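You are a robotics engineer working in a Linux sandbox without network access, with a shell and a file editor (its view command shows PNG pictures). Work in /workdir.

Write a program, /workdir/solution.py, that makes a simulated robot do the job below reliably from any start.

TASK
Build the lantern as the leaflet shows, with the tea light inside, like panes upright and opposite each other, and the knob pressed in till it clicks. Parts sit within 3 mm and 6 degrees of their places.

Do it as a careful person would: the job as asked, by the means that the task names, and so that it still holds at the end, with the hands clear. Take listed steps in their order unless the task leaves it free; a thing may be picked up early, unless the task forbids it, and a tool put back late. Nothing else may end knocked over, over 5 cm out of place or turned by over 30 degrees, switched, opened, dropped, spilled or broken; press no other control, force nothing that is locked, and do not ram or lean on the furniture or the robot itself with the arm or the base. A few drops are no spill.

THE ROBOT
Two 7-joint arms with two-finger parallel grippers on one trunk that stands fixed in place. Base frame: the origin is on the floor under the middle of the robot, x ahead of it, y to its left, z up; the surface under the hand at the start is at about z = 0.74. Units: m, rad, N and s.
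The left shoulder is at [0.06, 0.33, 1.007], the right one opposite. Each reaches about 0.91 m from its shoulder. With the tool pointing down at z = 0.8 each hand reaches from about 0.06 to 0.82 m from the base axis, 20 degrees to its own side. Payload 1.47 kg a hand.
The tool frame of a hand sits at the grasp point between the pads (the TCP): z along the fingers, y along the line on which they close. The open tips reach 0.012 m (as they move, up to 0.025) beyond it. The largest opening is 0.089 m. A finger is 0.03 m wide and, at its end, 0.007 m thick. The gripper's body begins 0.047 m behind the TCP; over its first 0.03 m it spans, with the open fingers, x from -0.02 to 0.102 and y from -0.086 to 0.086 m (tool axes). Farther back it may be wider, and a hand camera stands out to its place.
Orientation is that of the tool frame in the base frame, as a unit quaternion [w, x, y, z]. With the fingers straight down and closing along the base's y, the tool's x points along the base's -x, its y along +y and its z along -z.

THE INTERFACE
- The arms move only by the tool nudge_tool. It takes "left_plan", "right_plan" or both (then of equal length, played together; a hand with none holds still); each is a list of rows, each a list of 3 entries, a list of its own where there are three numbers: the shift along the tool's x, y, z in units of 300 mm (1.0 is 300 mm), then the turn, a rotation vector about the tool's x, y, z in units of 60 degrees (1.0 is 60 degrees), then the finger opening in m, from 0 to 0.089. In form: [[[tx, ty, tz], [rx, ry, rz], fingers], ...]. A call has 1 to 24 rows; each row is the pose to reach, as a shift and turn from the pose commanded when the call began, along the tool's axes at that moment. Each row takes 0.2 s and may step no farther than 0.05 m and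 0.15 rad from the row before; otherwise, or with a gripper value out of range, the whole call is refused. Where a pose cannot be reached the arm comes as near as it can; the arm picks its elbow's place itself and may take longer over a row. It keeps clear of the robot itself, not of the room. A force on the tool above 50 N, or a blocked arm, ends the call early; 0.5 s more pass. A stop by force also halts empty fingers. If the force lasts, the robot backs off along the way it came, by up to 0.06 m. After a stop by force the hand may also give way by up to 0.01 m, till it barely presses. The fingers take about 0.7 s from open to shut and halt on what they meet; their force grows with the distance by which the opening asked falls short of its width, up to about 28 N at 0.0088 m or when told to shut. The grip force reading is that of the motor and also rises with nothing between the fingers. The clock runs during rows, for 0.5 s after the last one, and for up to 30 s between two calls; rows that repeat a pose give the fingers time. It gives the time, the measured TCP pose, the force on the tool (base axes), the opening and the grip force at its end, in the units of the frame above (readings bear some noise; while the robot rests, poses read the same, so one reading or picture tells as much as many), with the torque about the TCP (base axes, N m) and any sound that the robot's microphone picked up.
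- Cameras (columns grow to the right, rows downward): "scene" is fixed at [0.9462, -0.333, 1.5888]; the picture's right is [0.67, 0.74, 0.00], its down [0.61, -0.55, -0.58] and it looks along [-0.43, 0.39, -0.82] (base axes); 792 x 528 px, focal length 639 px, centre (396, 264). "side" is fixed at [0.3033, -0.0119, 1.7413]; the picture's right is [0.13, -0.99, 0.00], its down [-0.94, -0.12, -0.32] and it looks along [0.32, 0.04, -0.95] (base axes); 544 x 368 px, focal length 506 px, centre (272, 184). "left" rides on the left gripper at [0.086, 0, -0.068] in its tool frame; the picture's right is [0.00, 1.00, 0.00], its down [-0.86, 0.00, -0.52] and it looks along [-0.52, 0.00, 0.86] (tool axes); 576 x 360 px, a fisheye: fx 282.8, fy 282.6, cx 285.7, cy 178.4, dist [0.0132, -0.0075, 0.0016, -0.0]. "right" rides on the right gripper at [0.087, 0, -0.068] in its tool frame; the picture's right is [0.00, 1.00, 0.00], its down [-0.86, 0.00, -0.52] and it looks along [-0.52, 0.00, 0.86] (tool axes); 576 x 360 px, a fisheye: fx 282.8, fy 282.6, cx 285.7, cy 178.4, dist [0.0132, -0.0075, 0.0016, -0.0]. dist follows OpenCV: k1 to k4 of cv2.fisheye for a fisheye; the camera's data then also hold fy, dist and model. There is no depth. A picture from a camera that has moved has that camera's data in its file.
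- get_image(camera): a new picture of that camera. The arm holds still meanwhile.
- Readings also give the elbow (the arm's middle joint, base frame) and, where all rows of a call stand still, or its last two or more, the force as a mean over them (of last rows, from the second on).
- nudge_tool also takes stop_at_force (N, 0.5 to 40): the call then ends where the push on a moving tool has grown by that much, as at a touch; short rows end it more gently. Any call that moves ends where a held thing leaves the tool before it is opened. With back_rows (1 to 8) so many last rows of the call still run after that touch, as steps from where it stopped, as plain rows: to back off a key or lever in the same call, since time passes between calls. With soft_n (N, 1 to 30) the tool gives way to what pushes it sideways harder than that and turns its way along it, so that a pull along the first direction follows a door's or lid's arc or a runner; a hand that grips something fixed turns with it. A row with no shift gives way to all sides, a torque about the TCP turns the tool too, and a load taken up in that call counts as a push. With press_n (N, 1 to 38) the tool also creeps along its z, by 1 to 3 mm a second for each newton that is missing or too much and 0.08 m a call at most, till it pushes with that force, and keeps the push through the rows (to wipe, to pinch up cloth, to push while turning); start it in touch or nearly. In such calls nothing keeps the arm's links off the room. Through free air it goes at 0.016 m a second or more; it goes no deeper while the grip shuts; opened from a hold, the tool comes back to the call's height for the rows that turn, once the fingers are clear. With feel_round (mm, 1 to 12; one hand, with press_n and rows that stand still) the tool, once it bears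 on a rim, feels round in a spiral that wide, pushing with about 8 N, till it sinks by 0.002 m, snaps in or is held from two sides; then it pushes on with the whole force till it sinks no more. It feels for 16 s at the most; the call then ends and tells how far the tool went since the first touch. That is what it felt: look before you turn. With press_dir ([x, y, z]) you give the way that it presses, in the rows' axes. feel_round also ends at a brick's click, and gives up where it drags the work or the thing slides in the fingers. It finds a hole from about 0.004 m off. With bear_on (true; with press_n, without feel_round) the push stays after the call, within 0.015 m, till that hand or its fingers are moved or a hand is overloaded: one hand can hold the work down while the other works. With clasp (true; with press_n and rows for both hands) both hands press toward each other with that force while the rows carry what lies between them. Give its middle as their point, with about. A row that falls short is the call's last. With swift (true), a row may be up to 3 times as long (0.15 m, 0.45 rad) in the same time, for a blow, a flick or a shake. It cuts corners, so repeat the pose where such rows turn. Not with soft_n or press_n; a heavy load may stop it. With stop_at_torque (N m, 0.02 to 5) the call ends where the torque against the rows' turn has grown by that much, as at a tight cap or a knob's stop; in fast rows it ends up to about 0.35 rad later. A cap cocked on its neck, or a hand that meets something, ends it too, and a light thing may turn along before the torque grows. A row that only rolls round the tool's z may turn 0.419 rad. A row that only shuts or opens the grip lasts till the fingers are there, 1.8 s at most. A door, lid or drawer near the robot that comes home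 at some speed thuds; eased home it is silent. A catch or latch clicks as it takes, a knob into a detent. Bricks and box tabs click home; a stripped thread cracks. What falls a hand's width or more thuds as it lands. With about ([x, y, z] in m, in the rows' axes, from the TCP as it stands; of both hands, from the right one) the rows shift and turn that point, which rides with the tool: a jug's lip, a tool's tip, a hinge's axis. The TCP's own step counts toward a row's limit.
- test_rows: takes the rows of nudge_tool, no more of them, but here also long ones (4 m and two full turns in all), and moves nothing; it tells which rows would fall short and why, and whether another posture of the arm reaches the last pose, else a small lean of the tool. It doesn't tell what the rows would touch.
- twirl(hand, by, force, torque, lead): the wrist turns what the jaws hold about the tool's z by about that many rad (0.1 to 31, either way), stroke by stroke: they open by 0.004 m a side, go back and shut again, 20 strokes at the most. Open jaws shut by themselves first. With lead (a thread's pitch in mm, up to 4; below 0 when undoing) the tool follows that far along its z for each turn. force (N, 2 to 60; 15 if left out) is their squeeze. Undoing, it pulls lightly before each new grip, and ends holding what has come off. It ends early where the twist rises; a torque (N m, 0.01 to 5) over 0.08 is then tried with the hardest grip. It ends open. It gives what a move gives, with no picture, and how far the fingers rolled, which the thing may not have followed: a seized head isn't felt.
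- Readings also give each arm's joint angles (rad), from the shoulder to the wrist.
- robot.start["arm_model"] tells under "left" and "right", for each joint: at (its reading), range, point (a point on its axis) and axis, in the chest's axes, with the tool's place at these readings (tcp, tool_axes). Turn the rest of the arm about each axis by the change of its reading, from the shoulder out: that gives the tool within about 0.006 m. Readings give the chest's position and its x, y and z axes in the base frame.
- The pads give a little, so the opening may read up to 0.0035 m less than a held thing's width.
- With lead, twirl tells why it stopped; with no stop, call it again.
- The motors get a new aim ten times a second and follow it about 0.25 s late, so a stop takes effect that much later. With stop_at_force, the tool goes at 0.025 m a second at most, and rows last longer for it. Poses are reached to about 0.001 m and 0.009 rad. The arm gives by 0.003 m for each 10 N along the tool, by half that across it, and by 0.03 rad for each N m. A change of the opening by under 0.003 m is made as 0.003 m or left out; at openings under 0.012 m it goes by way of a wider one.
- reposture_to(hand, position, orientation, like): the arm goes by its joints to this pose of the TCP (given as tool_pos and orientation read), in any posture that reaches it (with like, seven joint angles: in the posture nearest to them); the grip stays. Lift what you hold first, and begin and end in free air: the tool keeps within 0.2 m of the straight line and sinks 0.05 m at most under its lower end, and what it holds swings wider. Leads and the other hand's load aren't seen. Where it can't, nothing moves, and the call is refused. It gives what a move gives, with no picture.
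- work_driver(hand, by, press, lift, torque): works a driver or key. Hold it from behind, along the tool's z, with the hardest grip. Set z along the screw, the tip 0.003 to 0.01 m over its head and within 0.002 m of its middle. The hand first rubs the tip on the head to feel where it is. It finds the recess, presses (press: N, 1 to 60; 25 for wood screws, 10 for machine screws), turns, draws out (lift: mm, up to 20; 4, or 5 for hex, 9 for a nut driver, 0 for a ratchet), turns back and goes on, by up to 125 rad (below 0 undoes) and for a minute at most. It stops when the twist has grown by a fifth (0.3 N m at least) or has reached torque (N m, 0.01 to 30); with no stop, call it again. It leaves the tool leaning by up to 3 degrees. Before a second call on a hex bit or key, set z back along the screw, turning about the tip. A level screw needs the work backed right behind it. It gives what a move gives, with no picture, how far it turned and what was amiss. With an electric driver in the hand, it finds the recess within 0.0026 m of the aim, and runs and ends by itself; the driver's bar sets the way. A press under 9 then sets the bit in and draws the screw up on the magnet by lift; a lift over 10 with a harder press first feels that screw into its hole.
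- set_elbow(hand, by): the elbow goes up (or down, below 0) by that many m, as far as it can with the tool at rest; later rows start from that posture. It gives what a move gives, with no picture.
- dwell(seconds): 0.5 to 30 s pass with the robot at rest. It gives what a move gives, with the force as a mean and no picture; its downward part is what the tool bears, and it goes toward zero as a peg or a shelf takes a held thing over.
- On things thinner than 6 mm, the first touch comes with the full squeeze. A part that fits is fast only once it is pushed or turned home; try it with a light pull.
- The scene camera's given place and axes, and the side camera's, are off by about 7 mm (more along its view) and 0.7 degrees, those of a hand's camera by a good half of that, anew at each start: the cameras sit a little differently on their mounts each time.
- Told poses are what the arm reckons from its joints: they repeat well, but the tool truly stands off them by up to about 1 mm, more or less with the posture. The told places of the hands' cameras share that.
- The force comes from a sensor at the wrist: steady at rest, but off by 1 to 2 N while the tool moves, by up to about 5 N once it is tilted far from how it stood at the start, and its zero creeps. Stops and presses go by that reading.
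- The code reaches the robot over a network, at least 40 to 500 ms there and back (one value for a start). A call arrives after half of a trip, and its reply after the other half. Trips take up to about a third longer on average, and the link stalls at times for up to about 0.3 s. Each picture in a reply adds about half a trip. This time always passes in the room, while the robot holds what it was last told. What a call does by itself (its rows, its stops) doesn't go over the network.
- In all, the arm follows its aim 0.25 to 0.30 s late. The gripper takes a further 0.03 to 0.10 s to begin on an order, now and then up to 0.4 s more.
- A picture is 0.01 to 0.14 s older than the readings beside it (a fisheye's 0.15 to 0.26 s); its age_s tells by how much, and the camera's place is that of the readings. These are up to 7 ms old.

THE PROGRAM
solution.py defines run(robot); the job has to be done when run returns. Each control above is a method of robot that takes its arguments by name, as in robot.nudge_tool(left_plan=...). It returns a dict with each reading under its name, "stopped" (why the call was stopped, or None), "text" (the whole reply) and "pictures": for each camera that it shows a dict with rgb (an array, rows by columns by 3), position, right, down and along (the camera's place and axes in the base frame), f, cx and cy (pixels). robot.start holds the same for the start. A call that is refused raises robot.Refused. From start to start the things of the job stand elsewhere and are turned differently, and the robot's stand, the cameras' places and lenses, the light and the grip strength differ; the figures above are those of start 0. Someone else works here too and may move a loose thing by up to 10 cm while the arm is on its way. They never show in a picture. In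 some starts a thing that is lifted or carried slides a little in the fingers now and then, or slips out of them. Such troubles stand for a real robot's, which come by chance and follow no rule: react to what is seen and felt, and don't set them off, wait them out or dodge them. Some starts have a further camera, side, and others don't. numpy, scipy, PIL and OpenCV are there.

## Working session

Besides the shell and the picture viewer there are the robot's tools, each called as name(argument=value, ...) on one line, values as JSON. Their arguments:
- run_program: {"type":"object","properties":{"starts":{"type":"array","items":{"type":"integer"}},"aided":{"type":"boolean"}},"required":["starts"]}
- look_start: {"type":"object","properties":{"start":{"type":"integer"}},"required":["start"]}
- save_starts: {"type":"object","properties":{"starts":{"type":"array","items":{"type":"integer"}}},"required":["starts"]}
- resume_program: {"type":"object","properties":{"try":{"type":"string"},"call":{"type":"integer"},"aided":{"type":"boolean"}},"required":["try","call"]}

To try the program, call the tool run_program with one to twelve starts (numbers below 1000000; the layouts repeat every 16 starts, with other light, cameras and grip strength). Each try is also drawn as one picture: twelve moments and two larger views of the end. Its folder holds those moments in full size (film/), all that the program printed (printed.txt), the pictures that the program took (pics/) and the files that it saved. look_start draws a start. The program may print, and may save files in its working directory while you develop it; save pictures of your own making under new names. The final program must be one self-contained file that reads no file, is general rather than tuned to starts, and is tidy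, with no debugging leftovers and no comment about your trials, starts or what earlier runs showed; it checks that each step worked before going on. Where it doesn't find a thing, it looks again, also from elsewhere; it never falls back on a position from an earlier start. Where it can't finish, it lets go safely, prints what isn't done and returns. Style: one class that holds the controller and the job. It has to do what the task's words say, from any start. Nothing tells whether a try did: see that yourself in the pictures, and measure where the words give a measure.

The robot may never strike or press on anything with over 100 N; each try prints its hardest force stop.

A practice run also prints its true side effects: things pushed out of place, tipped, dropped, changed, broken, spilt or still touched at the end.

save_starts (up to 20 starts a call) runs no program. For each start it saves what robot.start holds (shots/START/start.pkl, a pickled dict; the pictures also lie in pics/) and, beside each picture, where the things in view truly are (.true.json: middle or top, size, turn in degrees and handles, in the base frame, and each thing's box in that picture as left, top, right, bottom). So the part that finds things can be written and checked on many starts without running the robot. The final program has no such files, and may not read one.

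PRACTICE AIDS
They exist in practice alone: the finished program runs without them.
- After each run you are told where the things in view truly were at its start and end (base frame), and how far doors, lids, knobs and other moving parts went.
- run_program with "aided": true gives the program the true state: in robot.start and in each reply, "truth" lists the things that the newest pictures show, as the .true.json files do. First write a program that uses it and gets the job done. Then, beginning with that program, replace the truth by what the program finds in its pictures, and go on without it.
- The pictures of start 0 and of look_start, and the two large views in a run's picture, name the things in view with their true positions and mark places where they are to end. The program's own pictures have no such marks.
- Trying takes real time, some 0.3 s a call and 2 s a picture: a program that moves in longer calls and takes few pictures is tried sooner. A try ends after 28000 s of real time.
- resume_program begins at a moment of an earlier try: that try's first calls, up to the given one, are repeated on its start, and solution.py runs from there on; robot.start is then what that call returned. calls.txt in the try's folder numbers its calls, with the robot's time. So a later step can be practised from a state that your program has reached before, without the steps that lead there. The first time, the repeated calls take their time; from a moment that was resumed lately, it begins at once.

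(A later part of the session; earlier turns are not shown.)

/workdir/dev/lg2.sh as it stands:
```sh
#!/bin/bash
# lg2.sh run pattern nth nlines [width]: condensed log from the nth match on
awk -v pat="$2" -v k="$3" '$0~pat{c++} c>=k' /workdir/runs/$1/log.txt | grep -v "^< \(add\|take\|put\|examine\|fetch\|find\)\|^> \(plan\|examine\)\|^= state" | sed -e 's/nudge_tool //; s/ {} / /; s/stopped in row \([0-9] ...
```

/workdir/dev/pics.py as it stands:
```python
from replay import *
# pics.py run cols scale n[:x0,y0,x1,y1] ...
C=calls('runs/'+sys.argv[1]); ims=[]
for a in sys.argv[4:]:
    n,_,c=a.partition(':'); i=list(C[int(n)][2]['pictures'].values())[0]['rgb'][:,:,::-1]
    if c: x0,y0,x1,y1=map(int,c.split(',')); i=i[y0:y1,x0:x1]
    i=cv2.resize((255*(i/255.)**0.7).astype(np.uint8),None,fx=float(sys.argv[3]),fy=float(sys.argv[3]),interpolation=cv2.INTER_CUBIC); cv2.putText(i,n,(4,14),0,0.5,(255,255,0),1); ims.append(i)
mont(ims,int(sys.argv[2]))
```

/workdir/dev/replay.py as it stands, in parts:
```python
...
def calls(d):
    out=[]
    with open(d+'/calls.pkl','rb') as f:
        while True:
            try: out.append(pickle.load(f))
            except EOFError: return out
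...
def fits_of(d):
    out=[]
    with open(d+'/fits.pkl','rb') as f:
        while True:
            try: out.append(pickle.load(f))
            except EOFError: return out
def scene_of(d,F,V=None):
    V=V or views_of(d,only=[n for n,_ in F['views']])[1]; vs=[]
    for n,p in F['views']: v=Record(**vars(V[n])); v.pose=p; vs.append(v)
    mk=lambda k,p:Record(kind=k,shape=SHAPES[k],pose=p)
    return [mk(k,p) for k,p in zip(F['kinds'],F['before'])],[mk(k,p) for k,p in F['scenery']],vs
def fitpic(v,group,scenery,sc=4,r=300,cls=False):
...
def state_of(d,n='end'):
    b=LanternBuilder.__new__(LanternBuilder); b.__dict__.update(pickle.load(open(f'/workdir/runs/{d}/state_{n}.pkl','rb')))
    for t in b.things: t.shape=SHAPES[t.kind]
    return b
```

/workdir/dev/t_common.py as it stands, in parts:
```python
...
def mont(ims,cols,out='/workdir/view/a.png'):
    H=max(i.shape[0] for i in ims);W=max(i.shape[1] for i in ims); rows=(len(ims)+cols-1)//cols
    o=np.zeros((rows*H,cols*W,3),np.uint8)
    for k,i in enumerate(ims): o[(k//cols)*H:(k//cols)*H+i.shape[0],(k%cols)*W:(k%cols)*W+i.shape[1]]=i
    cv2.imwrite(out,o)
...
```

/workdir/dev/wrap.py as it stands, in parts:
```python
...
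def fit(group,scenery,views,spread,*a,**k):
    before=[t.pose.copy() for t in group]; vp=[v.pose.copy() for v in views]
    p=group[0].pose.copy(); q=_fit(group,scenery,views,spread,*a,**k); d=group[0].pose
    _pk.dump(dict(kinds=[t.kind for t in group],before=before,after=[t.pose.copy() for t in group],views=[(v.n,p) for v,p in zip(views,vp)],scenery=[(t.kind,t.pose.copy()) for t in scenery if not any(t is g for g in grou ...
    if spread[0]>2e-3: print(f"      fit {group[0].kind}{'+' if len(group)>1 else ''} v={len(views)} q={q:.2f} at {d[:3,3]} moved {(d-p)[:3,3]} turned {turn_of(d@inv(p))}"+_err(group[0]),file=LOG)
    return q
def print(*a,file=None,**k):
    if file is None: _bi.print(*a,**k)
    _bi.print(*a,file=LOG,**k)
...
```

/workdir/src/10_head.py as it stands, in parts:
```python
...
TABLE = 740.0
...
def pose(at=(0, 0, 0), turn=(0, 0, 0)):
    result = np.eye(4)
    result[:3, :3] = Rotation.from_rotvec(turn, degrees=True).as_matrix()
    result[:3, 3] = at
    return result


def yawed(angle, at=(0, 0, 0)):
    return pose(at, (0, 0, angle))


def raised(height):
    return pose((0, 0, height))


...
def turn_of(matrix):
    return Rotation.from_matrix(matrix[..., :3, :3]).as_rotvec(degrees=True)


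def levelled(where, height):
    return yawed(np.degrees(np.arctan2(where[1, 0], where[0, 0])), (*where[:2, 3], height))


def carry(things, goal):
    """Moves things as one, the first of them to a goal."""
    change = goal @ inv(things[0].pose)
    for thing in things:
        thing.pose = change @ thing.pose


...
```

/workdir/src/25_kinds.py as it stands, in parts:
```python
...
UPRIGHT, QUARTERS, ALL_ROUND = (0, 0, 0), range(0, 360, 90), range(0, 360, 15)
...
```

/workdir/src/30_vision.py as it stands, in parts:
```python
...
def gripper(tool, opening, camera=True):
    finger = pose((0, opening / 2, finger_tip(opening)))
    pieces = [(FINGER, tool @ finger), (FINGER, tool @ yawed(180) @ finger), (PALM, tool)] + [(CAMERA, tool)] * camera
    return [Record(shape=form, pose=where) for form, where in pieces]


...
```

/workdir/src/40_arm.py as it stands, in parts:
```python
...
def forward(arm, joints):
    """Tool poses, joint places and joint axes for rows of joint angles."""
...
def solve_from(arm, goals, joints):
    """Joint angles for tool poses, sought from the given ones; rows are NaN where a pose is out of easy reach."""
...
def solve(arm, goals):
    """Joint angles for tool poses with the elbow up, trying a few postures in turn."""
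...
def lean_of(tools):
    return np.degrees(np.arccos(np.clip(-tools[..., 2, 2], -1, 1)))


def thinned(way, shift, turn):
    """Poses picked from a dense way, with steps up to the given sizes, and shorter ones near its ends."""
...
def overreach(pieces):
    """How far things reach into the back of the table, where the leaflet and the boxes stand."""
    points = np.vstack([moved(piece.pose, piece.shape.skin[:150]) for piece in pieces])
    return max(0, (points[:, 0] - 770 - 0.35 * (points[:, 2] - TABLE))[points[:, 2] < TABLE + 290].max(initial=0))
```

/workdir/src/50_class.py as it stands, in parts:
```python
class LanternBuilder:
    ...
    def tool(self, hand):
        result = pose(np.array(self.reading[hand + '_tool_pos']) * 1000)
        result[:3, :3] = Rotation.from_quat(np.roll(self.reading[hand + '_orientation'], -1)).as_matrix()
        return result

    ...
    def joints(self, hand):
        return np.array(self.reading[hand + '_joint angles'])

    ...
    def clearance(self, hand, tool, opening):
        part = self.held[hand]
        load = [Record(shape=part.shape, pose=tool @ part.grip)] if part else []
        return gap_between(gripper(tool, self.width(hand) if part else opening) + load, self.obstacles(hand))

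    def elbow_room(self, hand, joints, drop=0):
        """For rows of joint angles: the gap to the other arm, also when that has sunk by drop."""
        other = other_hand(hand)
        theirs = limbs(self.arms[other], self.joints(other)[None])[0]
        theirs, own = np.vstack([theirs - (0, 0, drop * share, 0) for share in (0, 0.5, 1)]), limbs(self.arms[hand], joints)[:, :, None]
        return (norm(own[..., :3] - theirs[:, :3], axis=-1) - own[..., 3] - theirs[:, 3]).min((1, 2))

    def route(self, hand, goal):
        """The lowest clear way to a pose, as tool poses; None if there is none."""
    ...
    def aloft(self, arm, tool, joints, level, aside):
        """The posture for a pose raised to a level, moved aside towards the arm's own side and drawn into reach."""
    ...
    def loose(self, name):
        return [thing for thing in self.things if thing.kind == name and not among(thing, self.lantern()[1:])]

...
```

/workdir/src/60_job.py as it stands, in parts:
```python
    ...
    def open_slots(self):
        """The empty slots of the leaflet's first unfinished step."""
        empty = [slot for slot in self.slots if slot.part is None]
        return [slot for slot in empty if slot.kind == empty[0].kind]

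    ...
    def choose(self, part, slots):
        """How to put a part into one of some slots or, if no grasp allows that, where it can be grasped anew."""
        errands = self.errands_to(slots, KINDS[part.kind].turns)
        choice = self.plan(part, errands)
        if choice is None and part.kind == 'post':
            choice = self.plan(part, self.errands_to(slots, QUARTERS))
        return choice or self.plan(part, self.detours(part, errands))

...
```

View /workdir/view/a.png

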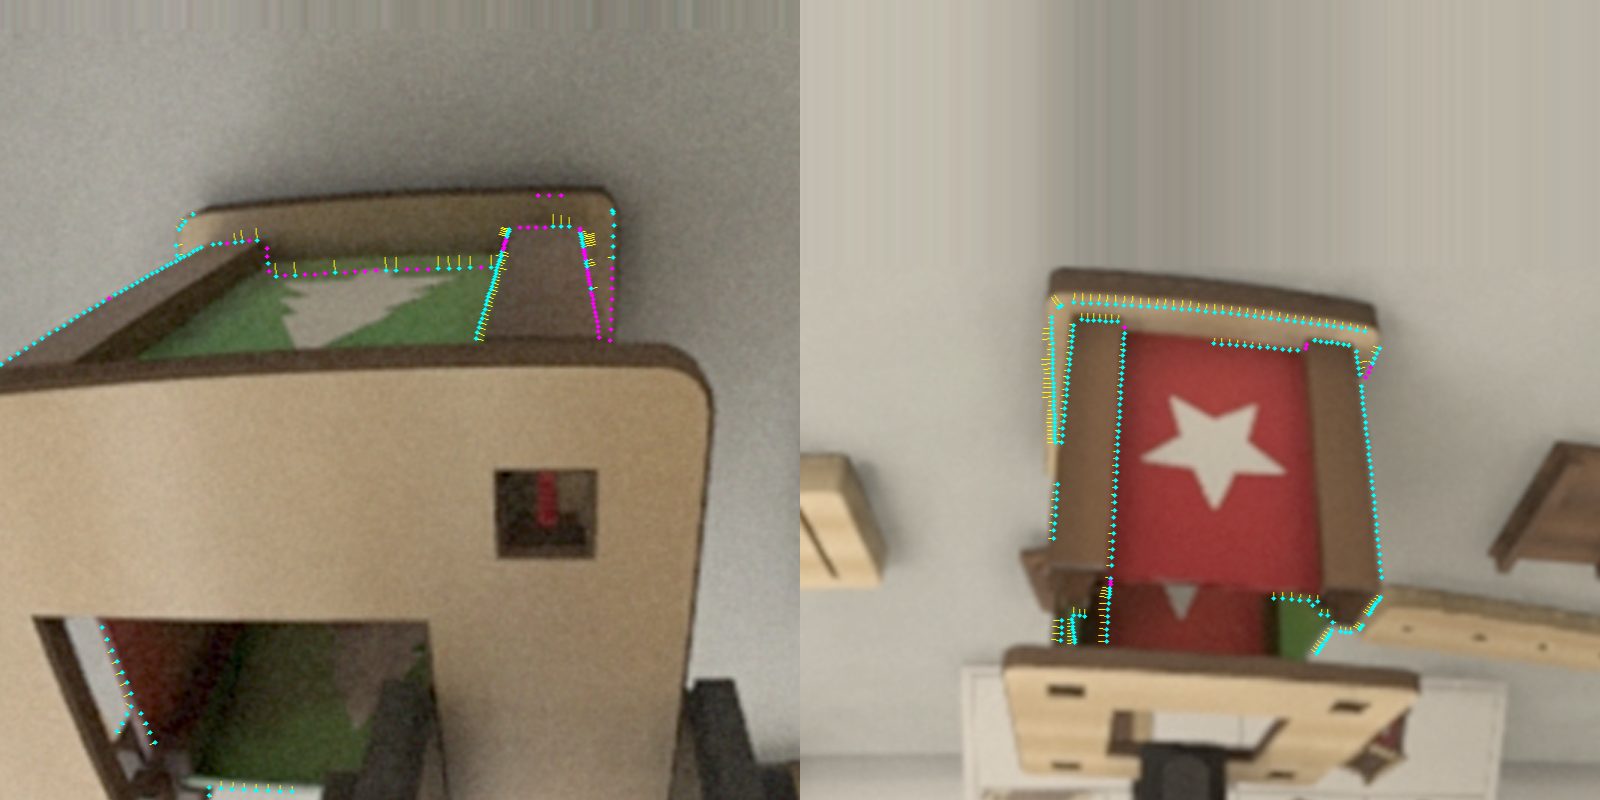

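```bash
cd /workdir/dev && cat > t9.py <<'EOF'
from replay import *
d='/workdir/runs/022_start69'; F=[f for f in fits_of(d) if f['n']==292 and f['kinds'][0]=='base']
f=F[0]; g,sc,vs=scene_of(d,f)
print('before',f['before'][0][:3,3],'after',f['after'][0][:3,3],f['q'], 'side after',F[1]['after'][0][:3,3])
for t,a in zip(g,f['before']): print(t.kind,(inv(f['before'][0])@a)[:3,3],turn_of(inv(f['before'][0])@a))
for start in (f['before'][0],F[1]['after'][0],yawed(-7,(520,33,740))):
    g,sc,vs=scene_of(d,f); carry(g,levelled(start,TABLE)); q=fit(g,sc,vs,(2,2,0.7,0.1,0.1,1.5),(6,3,2),axes=g[0].pose); print(start[:3,3],'->',g[0].pose[:3,3],turn_of(g[0].pose),q)
mont([fitpic(vs[0],g,sc,sc=3,r=400),fitpic(vs[0],g,sc,sc=3,r=400,cls=True)],2)
EOF
python t9.py; cd ..; for r in runs/021_* runs/022_*; do echo -n "$r: "; awk '/^> put/{k=$0; sub(/.*, /,"",k); n=0; printf " | %s",substr(k,2,2)} /fit base/{n++; if(k&&n<=2){match($0,/q=[0-9.]*/); printf " %s",substr($0,RSTART+3,RLENGTH-3)}} /^< put/{k=""}' $r/log.txt | cut -c1-230; echo; done
```

```text
before [520.43  32.53 740.  ] after [523.54  34.49 740.  ] 0.39906103286384975 side after [520.45  32.53 739.87]
base [0. 0. 0.] [0. 0. 0.]
tea light [ 0.47 -0.64  4.22] [-0.75 -0.54  0.12]
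post [-42.02 -42.81  13.99] [-0.34  0.04 -0.05]
post [ 42.14 -41.88  14.38] [-0.11 -0.02 90.58]
post [41.79 41.83 14.05] [  -0.01   -0.4  -179.33]
post [-42.62  42.04  14.15] [ -0.4    0.07 -90.76]
red pane [  0.36 -42.12  13.69] [ 0.38 -0.28  1.77]
red pane [ 2.26 41.24 13.67] [ 0.12 -2.06  4.01]
green pane [-41.97  -0.72  12.27] [-1.2  -0.01 92.27]
green pane [39.01  0.05 15.27] [ 0.36  1.44 90.08]
[520.43  32.53 740.  ] -> [523.54  34.49 740.  ] [ 0.07 -0.02 83.85] 0.39906103286384975
[520.45  32.53 739.87] -> [523.34  34.33 739.77] [ 0.06 -0.02 83.7 ] 0.3915094339622642
[520.  33. 740.] -> [521.04  32.25 738.69] [ 0.03 -0.   -7.75] 0.46078431372549017
runs/021_start54:  | te .92 .94 | po .94 .95 | po .92 .90 | po .89 .94 | po .87 .92 | re .92 .91 | re .87 .87 | gr .79 .77 | gr .70 .74 | fr .73 .86 | ro .69 .81

runs/021_start57:  | te .94 .91 | po .94 .95 | po .95 .94 | po .91 | po .79 .93 | po .91 .93 | re .94 .93 | re .85 .82 | gr .68 .74 | gr .70 .82 | fr .64 | fr .67 .74 | ro .77 .78

runs/021_start58:  | te .94 .91 | po .80 .90 | po .92 .93 | po .85 .95 | po .89 .95 | re .90 .89 | re .84 .86 | gr .78 .82 | gr .76 .73 | fr .80 .89 | ro .56 .85

runs/021_start63:  | te .92 .83 | po .91 .95 | po .82 .95 | po .86 .90 | po .88 .91 | re .93 .94 | re .84 .93 | gr .77 .73 | gr .73 .88 | fr .70 .85 | ro .69 .89 | kn .62 .88

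runs/022_start64:  | te .91 .84 | po .95 .84 | po .88 .91 | po .92 .89 | po .92 .91 | re .93 .90 | re .83 .89 | gr .70 .84 | gr .57 .75 | fr .68 .75 | ro .73 .79 | kn .69 .84

runs/022_start65:  | te .94 .95 | po .94 .93 | po .93 .96 | po .88 .90 | po .91 .94 | re .88 .93 | po .85 .81 | po .73 .81 | re .80 .86 | gr .66 .78 | gr .67 .70 | fr .93 .86 | ro .65 .75 | kn .90 .81

runs/022_start66:  | te .93 .89 | po .95 .89 | po .96 | po .97 | po .97 | po .98 | po .98 | po .97 | po .89 .94 | po .91 .90 | po .92 .94 | re .93 .90 | re .86 .83 | gr .76 .72 | gr .51 .81 | fr .67 .74 | ro .69 .83 | kn .84 .80

runs/022_start67:  | te .91 .91 | po .93 .92 | po .92 .88 | po .92 .91 | po .94 .89 | re .90 .94 | re .89 .91 | gr .86 .90 | gr .81 .81 | fr .76 .90 | ro .75 .84 | kn .92 .87

runs/022_start68:  | te .92 .90 | po .94 .82 | po .89 .80 | po .92 .94 | po .93 .91 | re .90 .94 | re .75 .83 | gr .75 .87 | gr .63 .84 | fr .71 .73 | ro .72 .80 | kn .70 .84

runs/022_start69:  | te .95 .83 | po .93 .93 | po .90 .85 | po .92 .93 | po .84 .89 | re .91 .92 | re .79 .94 | gr .73 .78 | gr .60 .57 | fr .40 .88 | fr .49 .91 | fr .46 .88 | fr .44 .82 | fr .55 .93 | fr .50 .89 | fr .54 .91 | fr .53 .93 | ro .66

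runs/022_start70:  | te .91 .93 | po .93 .92 | po .92 .87 | po .90 .95 | po .92 .92 | re .93 .91 | re .87 .90 | gr .84 .81 | gr .66 .70 | fr .89 .84 | ro .78 .76 | kn .89 .74

runs/022_start71:  | te .93 .94 | po .96 .95 | po .92 .93 | po .92 .94 | po .90 .96 | re .90 .93 | re .83 .79 | gr .77 .76 | gr .64 .87 | fr .78 .89 | ro .76 .80 | kn .88 .85
```

View /workdir/view/a.png

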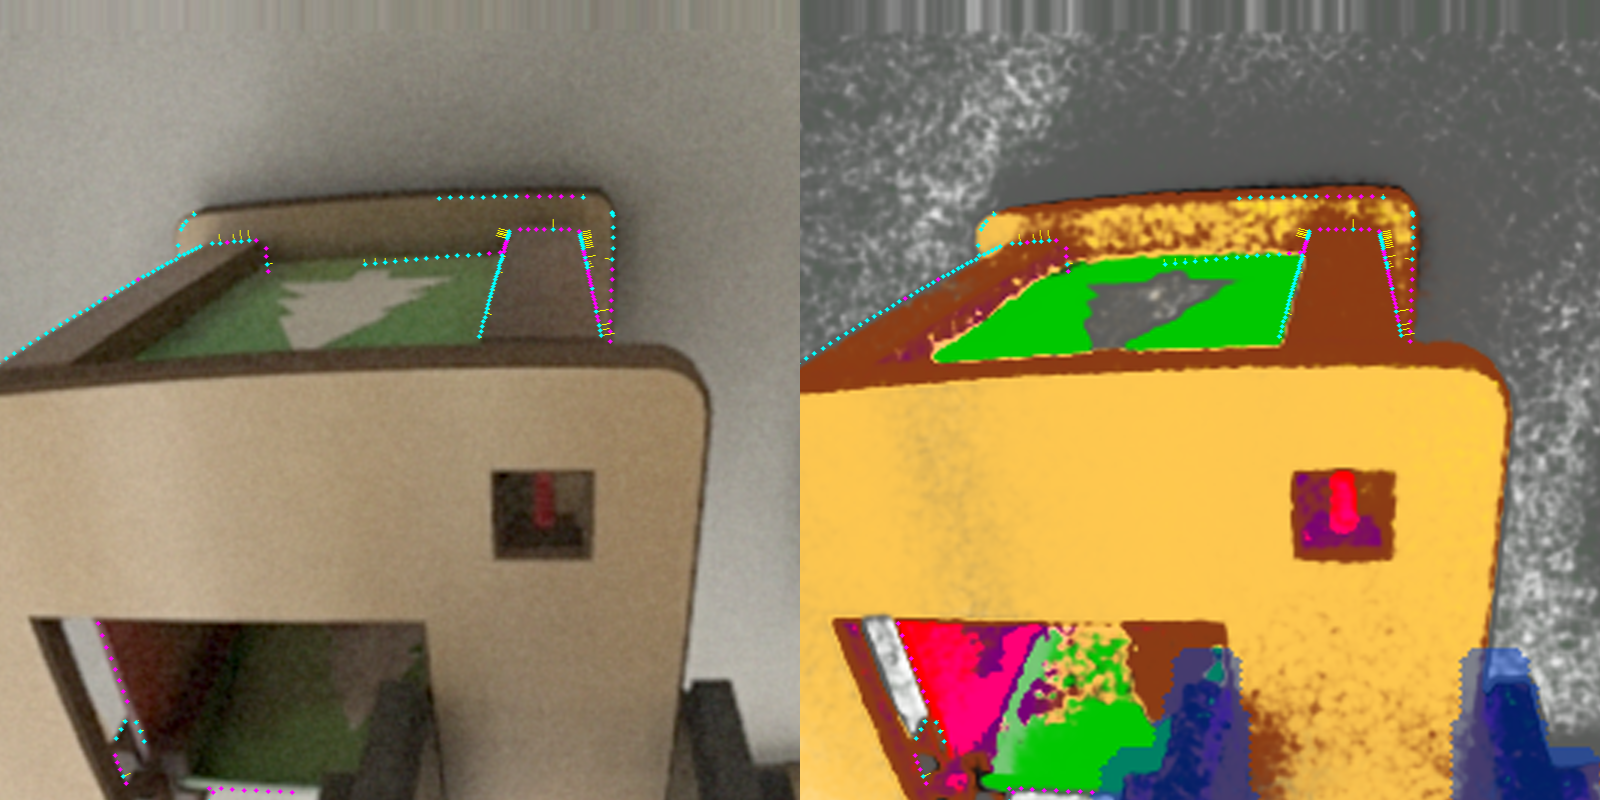

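```bash
cd /workdir && dev/lg2.sh 022_start66 "> fetch .*post" 2 60 | cut -c1-140; grep -n "Setback\|^< [a-z_]* [0-9][0-9][0-9]*\.[0-9]s" runs/022_start66/log.txt | cut -c1-100 | head -40
```

```text
> fetch ['post']
#91 right n=20 p=[371.1 -540.5 1060.5] w=88.7 F=[-0.1, 0.3, -0.1] 
#92 left n=11 p=[634.4 275. 911.9] w=88.7 F=[0.1, -0.2, -0.1] 
#93 #94 left n=17 p=[644.2 257.9 910.6] w=88.7 F=[0.1, 0.1, -0.2] 
#95  fit post v=2 q=0.91 at [641.28 277.16 755.07] ERR [0.34 0.08 -0.43] yaw -1.7 tilt 0.1/0
< plan 1.3s ('left', 1, 18, 0, 0, 0, 0)
> take ['post']
#96 left n=10 p=[641.4 277.1 894.8] w=33.7 F=[0.0, 0.2, -0.2] 
#97  fit post v=1 q=0.93 at [641.36 277.49 755.09] ERR [0.31 0.53 -0.41] yaw -1.5 tilt 0.1/0
 fit post v=3 q=0.94 at [641.32 277.14 755.03] ERR [0.29 0.08 -0.47] yaw -1.9 tilt 0.1/0
#98 left n=2 p=[640.7 276.7 885.] w=33.7 F=[0.1, -0.2, -0.4] 
#99 left n=10 {saf5} p=[641.4 276.4 855.] w=33.7 F=[0.2, 0.0, -0.2] 
#100 left n=3 p=[641.4 276.8 854.7] w=18.0 F=[0.3, 0.1, -0.4] 
#101 left n=7 p=[641.5 277.3 889.7] w=18.0 F=[0.2, 0.0, -0.5] 
> put ['left', 'post']
Setback: the left hand has no clear way.
> survey []
#102 right n=23 p=[604.9 66. 1084.2] w=88.7 F=[-0.3, 0.3, -0.2] 
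#103 #104 right n=7 p=[613.8 121. 1016.5] w=88.7 F=[-0.1, 0.2, 0.0] 
#105 #106 right n=3 p=[613.8 121. 1016.7] w=88.7 F=[-0.2, 0.2, 0.1] 
#107 #108 right n=3 p=[613.8 121. 1016.7] w=88.7 F=[-0.3, 0.2, 0.1] 
#109 #110 right n=8 p=[533.9 92.5 1086.1] w=88.7 F=[-0.4, 0.3, -0.2] 
#111 > find_lantern []
 fit base+ v=5 q=0.96 at [621.85 3.85 738.62] ERR [-1.15 -1.14 -1.36] yaw -0.2 tilt 0.1/0
 fit post v=5 q=0.95 at [663.03 48.08 752.32] ERR [-1.05 -0.03 -1.18] yaw 0.3 tilt 0.1/0
 fit frame v=5 q=0.97 at [444.18 288.51 752.96] ERR [-1.82 -0.48 -0.54] yaw 0.2 tilt 0.1/0
 fit knob v=5 q=0.92 at [541.54 200.99 744.86] ERR [-2.04 -0.47 -0.66] yaw 14.4 tilt 80.5/79
 fit post block v=5 q=0.96 at [639.87 275.58 741.73] ERR [-1.11 -1.58 1.73] yaw -0.3 tilt 1.2/0
> take_stock []
< survey 3.6s 
> put ['left', 'post']
Setback: the left hand has no clear way.
> survey []
#112 right n=22 p=[368.4 -539.6 1058.8] w=88.7 F=[-0.3, 0.4, -0.2] 
#113 right n=23 p=[603.3 67.1 1085.2] w=88.7 F=[0.0, 0.2, -0.2] 
#114 #115 right n=7 p=[612.7 120.7 1016.3] w=88.7 F=[-0.1, 0.3, -0.2] 
#116 #117 right n=3 p=[613.2 121.4 1016.8] w=88.7 F=[0.0, 0.4, 0.1] 
#118 #119 right n=3 p=[613.2 121.3 1016.8] w=88.7 F=[0.1, 0.3, 0.1] 
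#120 #121 right n=8 p=[533.6 91.8 1085.9] w=88.7 F=[0.0, 0.5, -0.1] 
#122 > find_lantern []
 fit base+ v=5 q=0.97 at [622.15 3.81 738.53] ERR [-0.84 -1.18 -1.45] yaw -0.1 tilt 0.1/0
 fit post v=5 q=0.99 at [662.87 47.94 752.64] ERR [-1.09 -0.17 -0.86] yaw 0.6 tilt 0.1/0
 fit frame v=5 q=0.97 at [444.51 288.23 753.16] ERR [-1.48 -0.76 -0.34] yaw 0.2 tilt 0.2/0
 fit knob v=5 q=0.93 at [541.85 200.58 744.83] ERR [-1.73 -0.96 -0.31] yaw 35.6 tilt 78.0/79
 fit post block v=5 q=0.95 at [640.01 275.32 741.09] ERR [-0.96 -1.79 1.09] yaw -0.2 tilt 0.9/0
> take_stock []
< survey 3.7s 
> put ['left', 'post']
Setback: the left hand has no clear way.
> survey []
#123 right n=22 p=[368.7 -540.1 1059.7] w=88.7 F=[-0.2, 0.5, -0.4] 
#124 right n=23 p=[602.5 67.5 1085.] w=88.7 F=[0.0, 0.1, -0.2] 
#125 #126 right n=7 p=[612.2 121.3 1016.8] w=88.7 F=[-0.1, 0.3, -0.3] 
#127 #128 right n=3 p=[613. 121.8 1017.1] w=88.7 F=[0.0, 0.4, -0.3] 
#129 #130 right n=3 p=[613.3 120.9 1017.4] w=88.7 F=[-0.2, 0.3, -0.4] 
#131 #132 right n=8 p=[533.8 92.3 1085.8] w=88.7 F=[-0.2, 0.0, -0.2] 
#133 > find_lantern []
 fit base+ v=5 q=0.97 at [621.89 3.82 738.48] ERR [-1.1 -1.17 -1.5] yaw -0.1 tilt 0.2/0
 fit post v=5 q=0.97 at [662.71 47.89 752.63] ERR [-1.22 -0.15 -0.87] yaw 0.7 tilt 0.1/0
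 fit frame v=5 q=0.97 at [444.29 288.23 753.31] ERR [-1.71 -0.77 -0.19] yaw 0.1 tilt 0.2/0
131:< take_stock 23.3s [('frame', [446.0, 289.0, 754.0]), ('base', [622.0, 4.0, 739.0]), ('post', [6
132:< survey 30.8s 
257:Setback: the left hand has no clear way.
280:Setback: the left hand has no clear way.
304:Setback: the left hand has no clear way.
365:Setback: the left hand has no clear way.
388:Setback: the left hand has no clear way.
412:Setback: the left hand has no clear way.
1017:Setback: the knob is not where it was seen.
1092:< detours 25.6s 
1108:< fetch 35.5s 
1156:< detours 23.9s 
1169:< fetch 33.3s 
1215:< detours 24.5s 
1229:< fetch 34.1s 
1276:< detours 22.3s 
1290:< fetch 31.8s 
1336:< detours 23.3s 
1351:< fetch 32.6s 
1400:< detours 24.0s 
1414:< fetch 33.9s 
1464:< detours 25.4s 
1479:< fetch 35.1s 
1528:< detours 24.9s 
1543:< fetch 35.2s 
1592:< detours 24.2s 
1608:< fetch 34.2s 
1657:< detours 24.5s 
1670:< fetch 34.3s 
1717:< detours 22.0s 
1732:< fetch 31.5s 
1781:< detours 22.8s 
1785:Setback: the left hand has no clear way.
1847:< detours 22.2s 
1860:< fetch 31.0s 
1908:< detours 23.2s 
1922:< fetch 32.9s 
1968:< detours 22.5s 
1982:< fetch 32.7s 
2030:< detours 23.8s 
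```

```bash
cd /workdir && sed -n '1070,1175p' runs/022_start66/log.txt | grep -v "pic \|^> plan\|^< plan.*, 80)\|^< plan.*, 60)\|^< plan.*, 70)" | sed -e 's/nudge_tool //; s/ {} / /; s/stopped in row \([0-9]*\).*by as much as.*/STOP\1/; s/  */ /g; s/\[ /[/g; s/ \]/]/g; s/moved.*ERR/ERR/; s/ t=[0-9.]*//' | cut -c1-140 | head -50
```

```text
< plan 0.6s 
< detours 25.6s 
< plan 7.3s ('left', 1239, 18, 0, 0, 0, 0)
> take ['knob']
#505 right n=24 p=[459. -413.4 987.8] w=88.7 F=[-0.2, 0.4, -0.3] 
#506 right n=13 p=[370.3 -540.5 1059.8] w=88.7 F=[0.0, 0.1, -0.3] 
#507 left n=24 p=[417.9 -86.2 807.9] w=32.0 F=[0.2, 0.2, -0.7] 
#508 left n=1 p=[417.8 -86.3 808.] w=32.0 F=[0.3, 0.2, -0.3] 
 fit knob v=1 q=0.79 at [418.59 -85.54 764.03] ERR [0.56 0.51 0.03] yaw 41.7 tilt 179.6/180
 fit knob v=5 q=0.86 at [417.7 -85.68 764.31] ERR [-0.26 0.3 0.31] yaw 42.3 tilt 179.7/180
#510 left n=2 p=[417.3 -85.2 797.6] w=32.0 F=[0.2, 0.2, -0.4] 
#511 left n=11 {'stop_at_force': 5} p=[417.7 -85.1 767.] w=32.0 F=[0.4, 0.3, -0.3] 
#512 left n=3 p=[417.6 -85.5 767.2] w=17.6 F=[0.5, 0.1, 0.0] 
#513 left n=7 p=[417.4 -85.8 802.9] w=17.6 F=[0.2, 0.2, -0.7] 
< take 0.5s 
< fetch 35.5s 
> set_down ['left']
#514 left n=11 p=[459.2 105.5 796.] w=17.6 F=[0.3, 0.1, -0.8] 
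#515 left n=3 p=[459.7 105.4 789.5] w=17.6 F=[0.2, 0.3, -0.6] 
#516 left n=4 p=[460. 104.7 789.2] w=17.6 F=[0.2, 0.4, -0.4] 
#517 left n=4 p=[459.7 105.3 788.8] w=17.6 F=[0.3, 0.3, -0.9] 
#518 left n=22 {'stop_at_force': 4} p=[460. 105.3 767.4] w=17.6 F=[0.3, 0.3, -0.1] STOP20
#519 left n=3 p=[460. 105.3 767.4] w=27.2 F=[0.3, 0.4, -0.3] 
#520 left n=7 p=[460.1 105.5 807.9] w=27.2 F=[0.3, 0.1, -0.4] 
< set_down 0.1s 
= state 520
> fetch ['knob']
> examine ['knob']
#521 left n=6 p=[461.8 99.2 859.4] w=88.7 F=[0.2, 0.2, -0.6] 
#523 left n=13 p=[478. 111.7 858.1] w=88.7 F=[0.3, 0.2, -0.5] 
#525 left n=17 p=[458.7 110.3 860.4] w=88.7 F=[0.4, 0.4, -0.3] 
#527 left n=13 p=[441.6 98.5 858.5] w=88.7 F=[0.2, 0.5, -0.6] 
 fit knob v=4 q=0.92 at [459.94 106.28 764.68] ERR [-0.04 0.25 0.68] yaw 34.4 tilt 179.8/180
< examine 1.8s 
< plan 0.4s 
> detours ['knob']
< plan 0.5s 
< detours 23.9s 
< plan 7.0s ('left', 1244, 18, 0, 0, 0, 0)
> take ['knob']
#529 left n=6 p=[460.2 106.3 807.6] w=32.4 F=[0.3, 0.5, -0.4] 
 fit knob v=1 q=0.85 at [459.97 106.61 764.07] ERR [-0.03 0.56 0.07] yaw 34.2 tilt 179.6/180
 fit knob v=5 q=0.92 at [459.9 106.32 764.61] ERR [-0.09 0.28 0.61] yaw 35.7 tilt 179.8/180
#531 left n=2 p=[460.1 106.1 797.2] w=32.4 F=[0.4, 0.2, -0.5] 
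#532 left n=10 {'stop_at_force': 5} p=[459.7 106.5 767.7] w=32.4 F=[0.3, 0.7, -0.2] 
#533 left n=3 p=[459.8 106.6 767.9] w=18.0 F=[0.3, 0.8, 0.0] 
#534 left n=7 p=[460.1 106.2 803.3] w=18.0 F=[0.4, 0.1, -0.7] 
< take 0.2s 
< fetch 33.3s 
> set_down ['left']
```

```bash
cd /workdir/dev && cat > t9.py <<'EOF'
from replay import *
b=state_of('022_start66',90); C=calls('/workdir/runs/022_start66')
part=min(b.loose('post'),key=lambda t:norm(t.pose[:2,3]-(641,277)))
for spin in QUARTERS:
    p=Record(**vars(part)); b.things=[p if t is part else t for t in b.things]; part=p; part.pose=part.pose@yawed(90)
    c=b.choose(part,b.open_slots()); h=c.hand; g=raised(28)@c.errand.goal@c.grasp.tool
    print(h,round(c.cost,1),c.errand.goal[:3,3].round(),lean_of(g).round(),lean_of(c.grasp.start@c.grasp.tool).round(),solve(b.arms[h],g[None]))
    if h=='left':
        r0=b.reading; b.reading=C[101][2]; old=part.pose; part.grip=inv(c.grasp.tool); b.held[h]=part; part.pose=b.tool(h)@part.grip; b.jaws[h]=0
        print('  start',b.joints(h),lean_of(b.tool(h)),turn_of(inv(b.tool(h))@c.grasp.start@c.grasp.tool).round(),'route',b.route(h,g) is not None,'clear',b.clearance(h,g,0))
        for lv in (20,45,75,110,160):
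            j=b.aloft(b.arms[h],g,solve(b.arms[h],g[None])[0],g[2,3]+lv,0); print('   ',lv,forward(b.arms[h],np.nan_to_num(j)[None])[0][0,:3,3].round())
        b.held[h]=None; part.pose=old; b.reading=r0
print([(s.kind,s.part.pose[:3,3].round()) for s in b.slots if s.part])
EOF
python t9.py
```

```text
left 3.5 [580.  46. 753.] 0.0 0.0 [[0.5  0.49 0.   1.63 0.   1.02 0.53]]
  start [-0.66  0.68  0.97  1.63 -0.61  1.16 -1.39] 0.3239826334350595 [ 0.  0. -1.] route True clear 19.94999692588346
    20 [580.  46. 901.]
    45 [580.  46. 926.]
    75 [580.  46. 956.]
    110 [580.  46. 991.]
    160 [ 580.   46. 1041.]
left 1.1 [580.  46. 753.] 0.0 0.0 [[ 0.5   0.49  0.    1.63  0.    1.02 -1.04]]
  start [-0.66  0.68  0.97  1.63 -0.61  1.16 -1.39] 0.3239826334350595 [ 0.  0. -1.] route True clear 19.94999692588346
    20 [580.  46. 901.]
    45 [580.  46. 926.]
    75 [580.  46. 956.]
    110 [580.  46. 991.]
    160 [ 580.   46. 1041.]
left 1.3 [582. -38. 753.] 0.0 0.0 [[ 0.61  0.66  0.    1.36  0.    1.12 -0.93]]
  start [-0.66  0.68  0.97  1.63 -0.61  1.16 -1.39] 0.3239826334350595 [ 0.  0. -1.] route True clear 19.94999692588346
    20 [582. -38. 901.]
    45 [582. -38. 926.]
    75 [582. -38. 956.]
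    110 [582. -38. 991.]
    160 [ 582.  -38. 1041.]
left 1.2 [582. -38. 753.] 0.0 0.0 [[ 0.61  0.66  0.    1.36  0.    1.12 -2.5 ]]
  start [-0.66  0.68  0.97  1.63 -0.61  1.16 -1.39] 0.3239826334350595 [ 0.  0. -1.] route False clear 19.94999692588346
    20 [582. -38. 901.]
    45 [582. -38. 926.]
    75 [582. -38. 956.]
    110 [582. -38. 991.]
    160 [ 582.  -38. 1041.]
[('tea light', array([624.,   5., 744.])), ('post', array([664.,  49., 753.]))]
```

```bash
cd /workdir/dev && cat > t9.py <<'EOF'
from replay import *
b=state_of('022_start66',90); C=calls('/workdir/runs/022_start66')
part=min(b.loose('post'),key=lambda t:norm(t.pose[:2,3]-(641,277)))
c=b.choose(part,b.open_slots()); h=c.hand; goal=raised(28)@c.errand.goal@c.grasp.tool
b.reading=C[101][2]; part.grip=inv(c.grasp.tool); b.held[h]=part; part.pose=b.tool(h)@part.grip; b.jaws[h]=0
self=b; hand=h; arm, start, now = self.arms[hand], self.tool(hand), self.joints(hand)
ends = np.r_[solve(arm, goal[None]), solve_from(arm, goal[None], now[None])]; print(now,ends,arm.limits.T)
opening=18; tight = [(tool[:3, 3], self.clearance(hand, tool, opening) - 2) for tool in (start, goal)]; print(tight)
spill = 25 + max(overreach(gripper(tool, opening)) for tool in (start, goal))
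for end in ends:
  for level in min(start[2, 3], goal[2, 3]) + np.array([110, 160, 220, 290]):
    stops = [now, self.aloft(arm, start, now, level, 0), self.aloft(arm, goal, end, level, 0), end]
    if np.isnan(stops).any(): print('nan'); continue
    joints = np.vstack([np.linspace(a, b, int(abs(b - a).max() / 0.01) + 2) for a, b in zip(stops, stops[1:])]); way = forward(arm, joints)[0]
    bad=[(t[:3,3].round(),round(self.clearance(hand,t,18),1),round(min(25, *[gap + 0.25 * norm(t[:3, 3] - at) for at, gap in tight]),1),round(overreach(gripper(t,18)))) for t in thinned(way,24,6) if self.clearance(hand,t,18)<min(25, *[gap + 0.25 * norm(t[:3, 3] - at) for at, gap in tight]) or overreach(gripper(t,18))>=spill]
    print(level,self.elbow_room(hand, joints[::4]).min().round(),bad[:3])
EOF
python t9.py
```

```text
[-0.66  0.68  0.97  1.63 -0.61  1.16 -1.39] [[ 0.61  0.66  0.    1.36  0.    1.12 -2.5 ]
 [ 0.01  0.9   0.97  1.32 -0.74  1.3  -2.12]] [[-3.05 -2.02 -3.05 -0.05 -3.05 -1.66 -3.05]
 [ 3.05  2.06  3.05  3.16  3.05  3.11  3.05]]
[(array([641.5, 277.3, 889.7]), np.float64(20.956072546913294)), (array([582.34, -37.95, 881.2 ]), np.float64(17.94999692588346))]
991.1975296778692 383.0 [(array([618.,  59., 970.]), np.float64(24.4), 25, 0)]
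1041.1975296778692 382.0 [(array([644., 279., 906.]), np.float64(24.9), 25, 0)]
1101.1975296778692 383.0 [(array([647., 279., 907.]), np.float64(24.1), 25, 0), (array([655., 282., 949.]), np.float64(23.0), 25, 0), (array([658., 283., 971.]), np.float64(21.6), 25, 0)]
1171.1975296778692 375.0 [(array([649., 278., 907.]), np.float64(24.1), 25, 0), (array([657., 279., 928.]), np.float64(24.4), 25, 0), (array([663., 279., 949.]), np.float64(21.2), 25, 0)]
991.1975296778692 388.0 [(array([624.,  66., 996.]), np.float64(23.2), 25, 0)]
1041.1975296778692 387.0 [(array([644., 279., 906.]), np.float64(24.9), 25, 0)]
1101.1975296778692 383.0 [(array([647., 279., 907.]), np.float64(24.1), 25, 0), (array([655., 282., 949.]), np.float64(23.0), 25, 0), (array([658., 283., 971.]), np.float64(21.6), 25, 0)]
1171.1975296778692 375.0 [(array([649., 278., 907.]), np.float64(24.1), 25, 0), (array([657., 279., 928.]), np.float64(24.4), 25, 0), (array([663., 279., 949.]), np.float64(21.2), 25, 0)]
```

```bash
cd /workdir && dev/lg2.sh 022_start64 "^Setback" 1 400 230 | grep "fit knob\|Setback\|> fetch\|< take_stock" | sed -e "s/\[('.*('knob'/('knob'/" | cut -c1-125 | awk '/fit knob/{n++; if(n>4 && $4 !~ /q=0.[5-9]/) next} /Setback/{n=0} 1' | head -50; python - <<'EOF'
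import re
L=open('/workdir/runs/022_start64/log.txt').read().split('\n')
i=[k for k,l in enumerate(L) if l.startswith('Setback')][2]
print([l for l in L[i-14:i] if 'pic' in l])
EOF
```

```text
Setback: the knob is not where it was seen.
 fit knob v=5 q=0.44 at [644.08 79.23 744.4] ERR [-5.86 5.82 -7.8] yaw 38.9 tilt 78.5/35
 fit knob v=5 q=0.22 at [673.94 68.14 744.39] ERR [9.22 0.69 -7.42] yaw 1.2 tilt 76.0/35
 fit knob v=5 q=0.47 at [654.29 64.39 764.83] ERR [-0.76 -0.77 2.08] yaw 11.4 tilt 166.7/35
 fit knob v=5 q=0.52 at [654.11 63.44 763.85] ERR [-0.93 -1.39 1.17] yaw -6.3 tilt 164.7/35
 fit knob v=5 q=0.55 at [656.59 49.38 744.8] ERR [0.35 -8.65 -8.47] yaw 30.6 tilt 85.4/35
 fit knob v=5 q=0.57 at [654.06 65.03 765.99] ERR [-1.02 0.01 3.26] yaw 43.1 tilt 166.0/35
 fit knob v=5 q=0.52 at [653.95 63.98 764.79] ERR [-1.04 -0.68 2.16] yaw 36.4 tilt 163.5/35
 fit knob v=5 q=0.52 at [654.11 63.44 763.85] ERR [-0.93 -1.39 1.17] yaw -6.3 tilt 164.7/35
 fit knob v=5 q=0.55 at [656.59 49.38 744.8] ERR [0.35 -8.65 -8.47] yaw 30.6 tilt 85.4/35
 fit knob v=5 q=0.57 at [654.06 65.03 765.99] ERR [-1.02 0.01 3.26] yaw 43.1 tilt 166.0/35
 fit knob v=5 q=0.52 at [653.95 63.98 764.79] ERR [-1.04 -0.68 2.16] yaw 36.4 tilt 163.5/35
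 fit knob v=5 q=0.52 at [654.11 63.44 763.85] ERR [-0.93 -1.39 1.17] yaw -6.3 tilt 164.7/35
 fit knob v=5 q=0.55 at [656.59 49.38 744.8] ERR [0.35 -8.65 -8.47] yaw 30.6 tilt 85.4/35
 fit knob v=5 q=0.57 at [654.06 65.03 765.99] ERR [-1.02 0.01 3.26] yaw 43.1 tilt 166.0/35
 fit knob v=13 q=0.56 at [654.53 62.92 764.24] ERR [-0.64 -1.98 1.52] yaw -8.4 tilt 165.5/35
 fit knob v=13 q=0.52 at [654.94 63.34 764.42] ERR [-0.27 -2. 1.61] yaw -33.8 tilt 168.3/35
 fit knob v=13 q=0.53 at [654.73 63.6 764.5] ERR [-0.72 -1.66 1.69] yaw 41.3 tilt 168.3/35
 fit knob v=13 q=0.51 at [654.69 62.56 764.13] ERR [-0.41 -2.35 1.43] yaw -22.9 tilt 165.3/35
 fit knob v=13 q=0.56 at [654.53 62.92 764.24] ERR [-0.64 -1.98 1.52] yaw -8.4 tilt 165.5/35
 fit knob v=13 q=0.52 at [654.94 63.34 764.42] ERR [-0.27 -2. 1.61] yaw -33.8 tilt 168.3/35
 fit knob v=13 q=0.53 at [654.73 63.6 764.5] ERR [-0.72 -1.66 1.69] yaw 41.3 tilt 168.3/35
 fit knob v=13 q=0.51 at [654.69 62.56 764.13] ERR [-0.41 -2.35 1.43] yaw -22.9 tilt 165.3/35
 fit knob v=13 q=0.56 at [654.53 62.92 764.24] ERR [-0.64 -1.98 1.52] yaw -8.4 tilt 165.5/35
 fit knob v=13 q=0.52 at [654.94 63.34 764.42] ERR [-0.27 -2. 1.61] yaw -33.8 tilt 168.3/35
 fit knob v=13 q=0.53 at [654.73 63.6 764.5] ERR [-0.72 -1.66 1.69] yaw 41.3 tilt 168.3/35
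 fit knob v=18 q=0.56 at [654.87 62.93 764.11] ERR [-0.18 -1.89 1.43] yaw -0.9 tilt 164.6/35
 fit knob v=18 q=0.59 at [654.67 61.42 763.64] ERR [-0.33 -2.73 1.16] yaw 4.0 tilt 160.3/35
 fit knob v=18 q=0.56 at [654.78 61.35 763.58] ERR [0.14 -2.93 1.11] yaw 44.0 tilt 160.3/35
 fit knob v=18 q=0.58 at [654.74 61.44 763.58] ERR [-0.05 -2.64 1.15] yaw 14.2 tilt 159.4/35
 fit knob v=18 q=0.56 at [654.87 62.93 764.11] ERR [-0.18 -1.89 1.43] yaw -0.9 tilt 164.6/35
 fit knob v=18 q=0.59 at [654.67 61.42 763.64] ERR [-0.33 -2.73 1.16] yaw 4.0 tilt 160.3/35
 fit knob v=18 q=0.56 at [654.78 61.35 763.58] ERR [0.14 -2.93 1.11] yaw 44.0 tilt 160.3/35
 fit knob v=18 q=0.58 at [654.74 61.44 763.58] ERR [-0.05 -2.64 1.15] yaw 14.2 tilt 159.4/35
 fit knob v=18 q=0.56 at [654.87 62.93 764.11] ERR [-0.18 -1.89 1.43] yaw -0.9 tilt 164.6/35
 fit knob v=18 q=0.59 at [654.67 61.42 763.64] ERR [-0.33 -2.73 1.16] yaw 4.0 tilt 160.3/35
 fit knob v=18 q=0.56 at [654.78 61.35 763.58] ERR [0.14 -2.93 1.11] yaw 44.0 tilt 160.3/35
 fit knob v=16 q=0.51 at [657.09 49.14 746.89] ERR [0.81 -8.88 -6.76] yaw 36.7 tilt 87.8/35
 fit knob v=16 q=0.62 at [655.34 63.67 764.89] ERR [0.82 -1.5 2.21] yaw 41.6 tilt 164.9/35
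 fit knob v=16 q=0.52 at [654.72 62.72 764.64] ERR [0.11 -1.8 2.1] yaw 19.3 tilt 161.6/35
 fit knob v=16 q=0.53 at [656.78 50.21 749.87] ERR [0.96 -7.83 -4.94] yaw -2.2 tilt 95.2/35
 fit knob v=15 q=0.51 at [660.78 68.25 744.33] ERR [2.6 1.33 -0.93] yaw -21.8 tilt 14.0/35
 fit knob v=16 q=0.60 at [654.91 66.02 767.17] ERR [0.08 0.51 4.37] yaw 11.7 tilt 167.9/35
 fit knob v=16 q=0.55 at [655.14 62.32 763.87] ERR [0.03 -1.98 1.33] yaw -42.1 tilt 161.6/35
 fit knob v=16 q=0.51 at [657.09 49.14 746.89] ERR [0.81 -8.88 -6.76] yaw 36.7 tilt 87.8/35
 fit knob v=16 q=0.62 at [655.34 63.67 764.89] ERR [0.82 -1.5 2.21] yaw 41.6 tilt 164.9/35
 fit knob v=16 q=0.52 at [654.72 62.72 764.64] ERR [0.11 -1.8 2.1] yaw 19.3 tilt 161.6/35
 fit knob v=16 q=0.53 at [656.78 50.21 749.87] ERR [0.96 -7.83 -4.94] yaw -2.2 tilt 95.2/35
 fit knob v=15 q=0.51 at [660.78 68.25 744.33] ERR [2.6 1.33 -0.93] yaw -21.8 tilt 14.0/35
 fit knob v=16 q=0.60 at [654.91 66.02 767.17] ERR [0.08 0.51 4.37] yaw 11.7 tilt 167.9/35
[]
```

```bash
cd /workdir && awk '/^> shove/{f=1} /^< shove/{f=0} f||/^< examine/{print prev; if(f) print} {prev=""} /fit knob/{prev=$0}' runs/022_start70/log.txt | grep -v "^$" | sed -e 's/nudge_tool //; s/ {} / /; s/stopped in row \([0-9]*\).*by as much as.*/STOP\1/; s/  */ /g; s/\[ /[/g; s/ \]/]/g; s/moved.*ERR/ERR/; s/ t=[0-9.]*//' | grep -v "right n=.*w=88" | cut -c1-120 | head -48; cd dev; python - <<'EOF'
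import re,os
L=open('/workdir/runs/022_start70/log.txt').read().split('\n'); out=[]
for k,l in enumerate(L):
    if l.startswith('> shove') or l.startswith("> take ['knob"):
        out.append([x for x in L[:k] if ' pic ' in x][-1].split()[0][1:])
os.chdir('/workdir'); os.system('python dev/pics.py 022_start70 3 1.4 '+' '.join(n+':100,0,476,260' for n in out))
EOF
```

```text
 fit knob v=2 q=0.74 at [710.98 44.8 745.79] ERR [-0.28 0.31 0.02] yaw 41.9 tilt 82.2/79
> shove ['knob']
#361 left n=13 p=[719.4 10.8 803.2] w=0.0 F=[-0.5, 0.4, 0.0] 
#362 left n=12 {'stop_at_force': 5} p=[726.7 12.6 771.2] w=0.0 F=[-0.4, -0.3, 2.8] 
#363 left n=4 {'stop_at_force': 3} p=[727.1 12.8 769.6] w=0.0 F=[-0.6, 0.2, 0.4] STOP4
#364 left n=2 p=[726.4 12.8 771.4] w=0.0 F=[-0.8, 0.6, -0.1] 
#365 left n=15 {'stop_at_force': 6} p=[742. 55.7 772.] w=0.0 F=[-0.8, 0.4, 0.0] 
#366 left n=10 p=[732.1 49.1 810.3] w=0.0 F=[-0.7, 0.4, 0.1] 
 fit knob v=2 q=0.77 at [708.21 60.49 746.07] ERR [-0.14 0.38 0.45] yaw 44.5 tilt 81.2/79
> shove ['knob']
#383 left n=6 p=[717.6 27. 803.] w=0.0 F=[-0.5, 0.4, 0.0] 
#384 left n=12 {'stop_at_force': 5} p=[724.7 28.3 771.7] w=0.0 F=[-0.5, -0.8, 3.3] 
#385 left n=4 {'stop_at_force': 3} p=[724.5 29.3 766.6] w=0.0 F=[-0.6, 0.5, 1.2] STOP4
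#386 left n=2 p=[724.6 29.1 766.6] w=0.0 F=[-0.7, 0.6, 0.5] 
#387 left n=15 {'stop_at_force': 6} p=[740.1 72. 766.9] w=0.0 F=[-0.7, 0.4, -0.1] 
#388 left n=10 p=[730.6 64.5 806.6] w=0.0 F=[-0.6, 0.4, 0.2] 
 fit knob v=2 q=0.82 at [705.35 75.29 744.63] ERR [0.23 -0.6 -0.43] yaw -21.4 tilt 77.5/79
> shove ['knob']
#405 left n=8 p=[715.3 42.1 802.8] w=0.0 F=[-0.9, 0.7, -0.1] 
#406 left n=12 {'stop_at_force': 5} p=[721.5 44.7 768.6] w=0.0 F=[-0.8, 0.8, 0.4] 
#407 left n=4 {'stop_at_force': 3} p=[721.6 44.5 766.7] w=0.0 F=[-1.0, 0.9, 0.3] STOP4
#408 left n=2 p=[721.6 44.5 767.5] w=0.0 F=[-0.9, 1.0, 0.0] 
#409 left n=16 {'stop_at_force': 6} p=[721.2 89.1 767.8] w=0.0 F=[-0.8, 0.9, 0.2] 
#410 left n=10 p=[713.6 82. 806.9] w=0.0 F=[-0.9, 0.8, 0.0] 
 fit knob v=2 q=0.80 at [698.12 113.67 746.] ERR [-0. 0.21 0.07] yaw -25.8 tilt 83.2/79
> shove ['knob']
#426 left n=11 p=[717.5 84.1 801.1] w=0.0 F=[-0.7, 0.5, -0.5] 
#427 left n=12 {'stop_at_force': 5} p=[716.9 84.7 766.] w=0.0 F=[-0.4, 0.7, -0.5] 
#428 left n=4 {'stop_at_force': 3} p=[717. 84.7 764.] w=0.0 F=[-0.6, 0.5, 0.0] STOP3
#429 left n=2 p=[716.9 84.8 764.9] w=0.0 F=[-0.7, 0.4, -0.3] 
#430 left n=16 {'stop_at_force': 6} p=[717.4 129.6 765.] w=0.0 F=[-0.8, 0.5, 0.0] 
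#431 left n=10 p=[717.2 125.3 804.2] w=0.0 F=[-0.9, 0.7, -0.2] 
 fit knob v=2 q=0.79 at [689. 149.82 745.36] ERR [0.12 -0.44 0.12] yaw -19.2 tilt 78.7/79
> shove ['knob']
#449 left n=8 p=[709.7 119.7 801.1] w=0.0 F=[-1.1, 0.3, -0.2] 
#450 left n=12 {'stop_at_force': 5} p=[710.4 119.7 768.9] w=0.0 F=[0.1, -0.4, 3.3] 
#451 left n=4 {'stop_at_force': 3} p=[709.2 120. 764.] w=0.0 F=[-1.5, 0.2, 0.4] STOP4
#452 left n=2 p=[709.3 120.2 765.2] w=0.0 F=[-1.4, 0.3, -0.2] 
#453 left n=16 {'stop_at_force': 6} p=[709.3 165.8 765.1] w=0.0 F=[-1.2, 0.1, -0.6] 
#454 left n=10 p=[709.1 160.9 804.5] w=0.0 F=[-1.3, 0.2, -0.4] 
 fit knob v=2 q=0.83 at [679.88 187.19 745.99] ERR [-0.61 0.07 0.61] yaw -34.5 tilt 79.6/79
 fit knob v=4 q=0.92 at [456.42 -186.55 746.13] ERR [-0.95 -0.01 0.75] yaw 18.9 tilt 79.7/79
```

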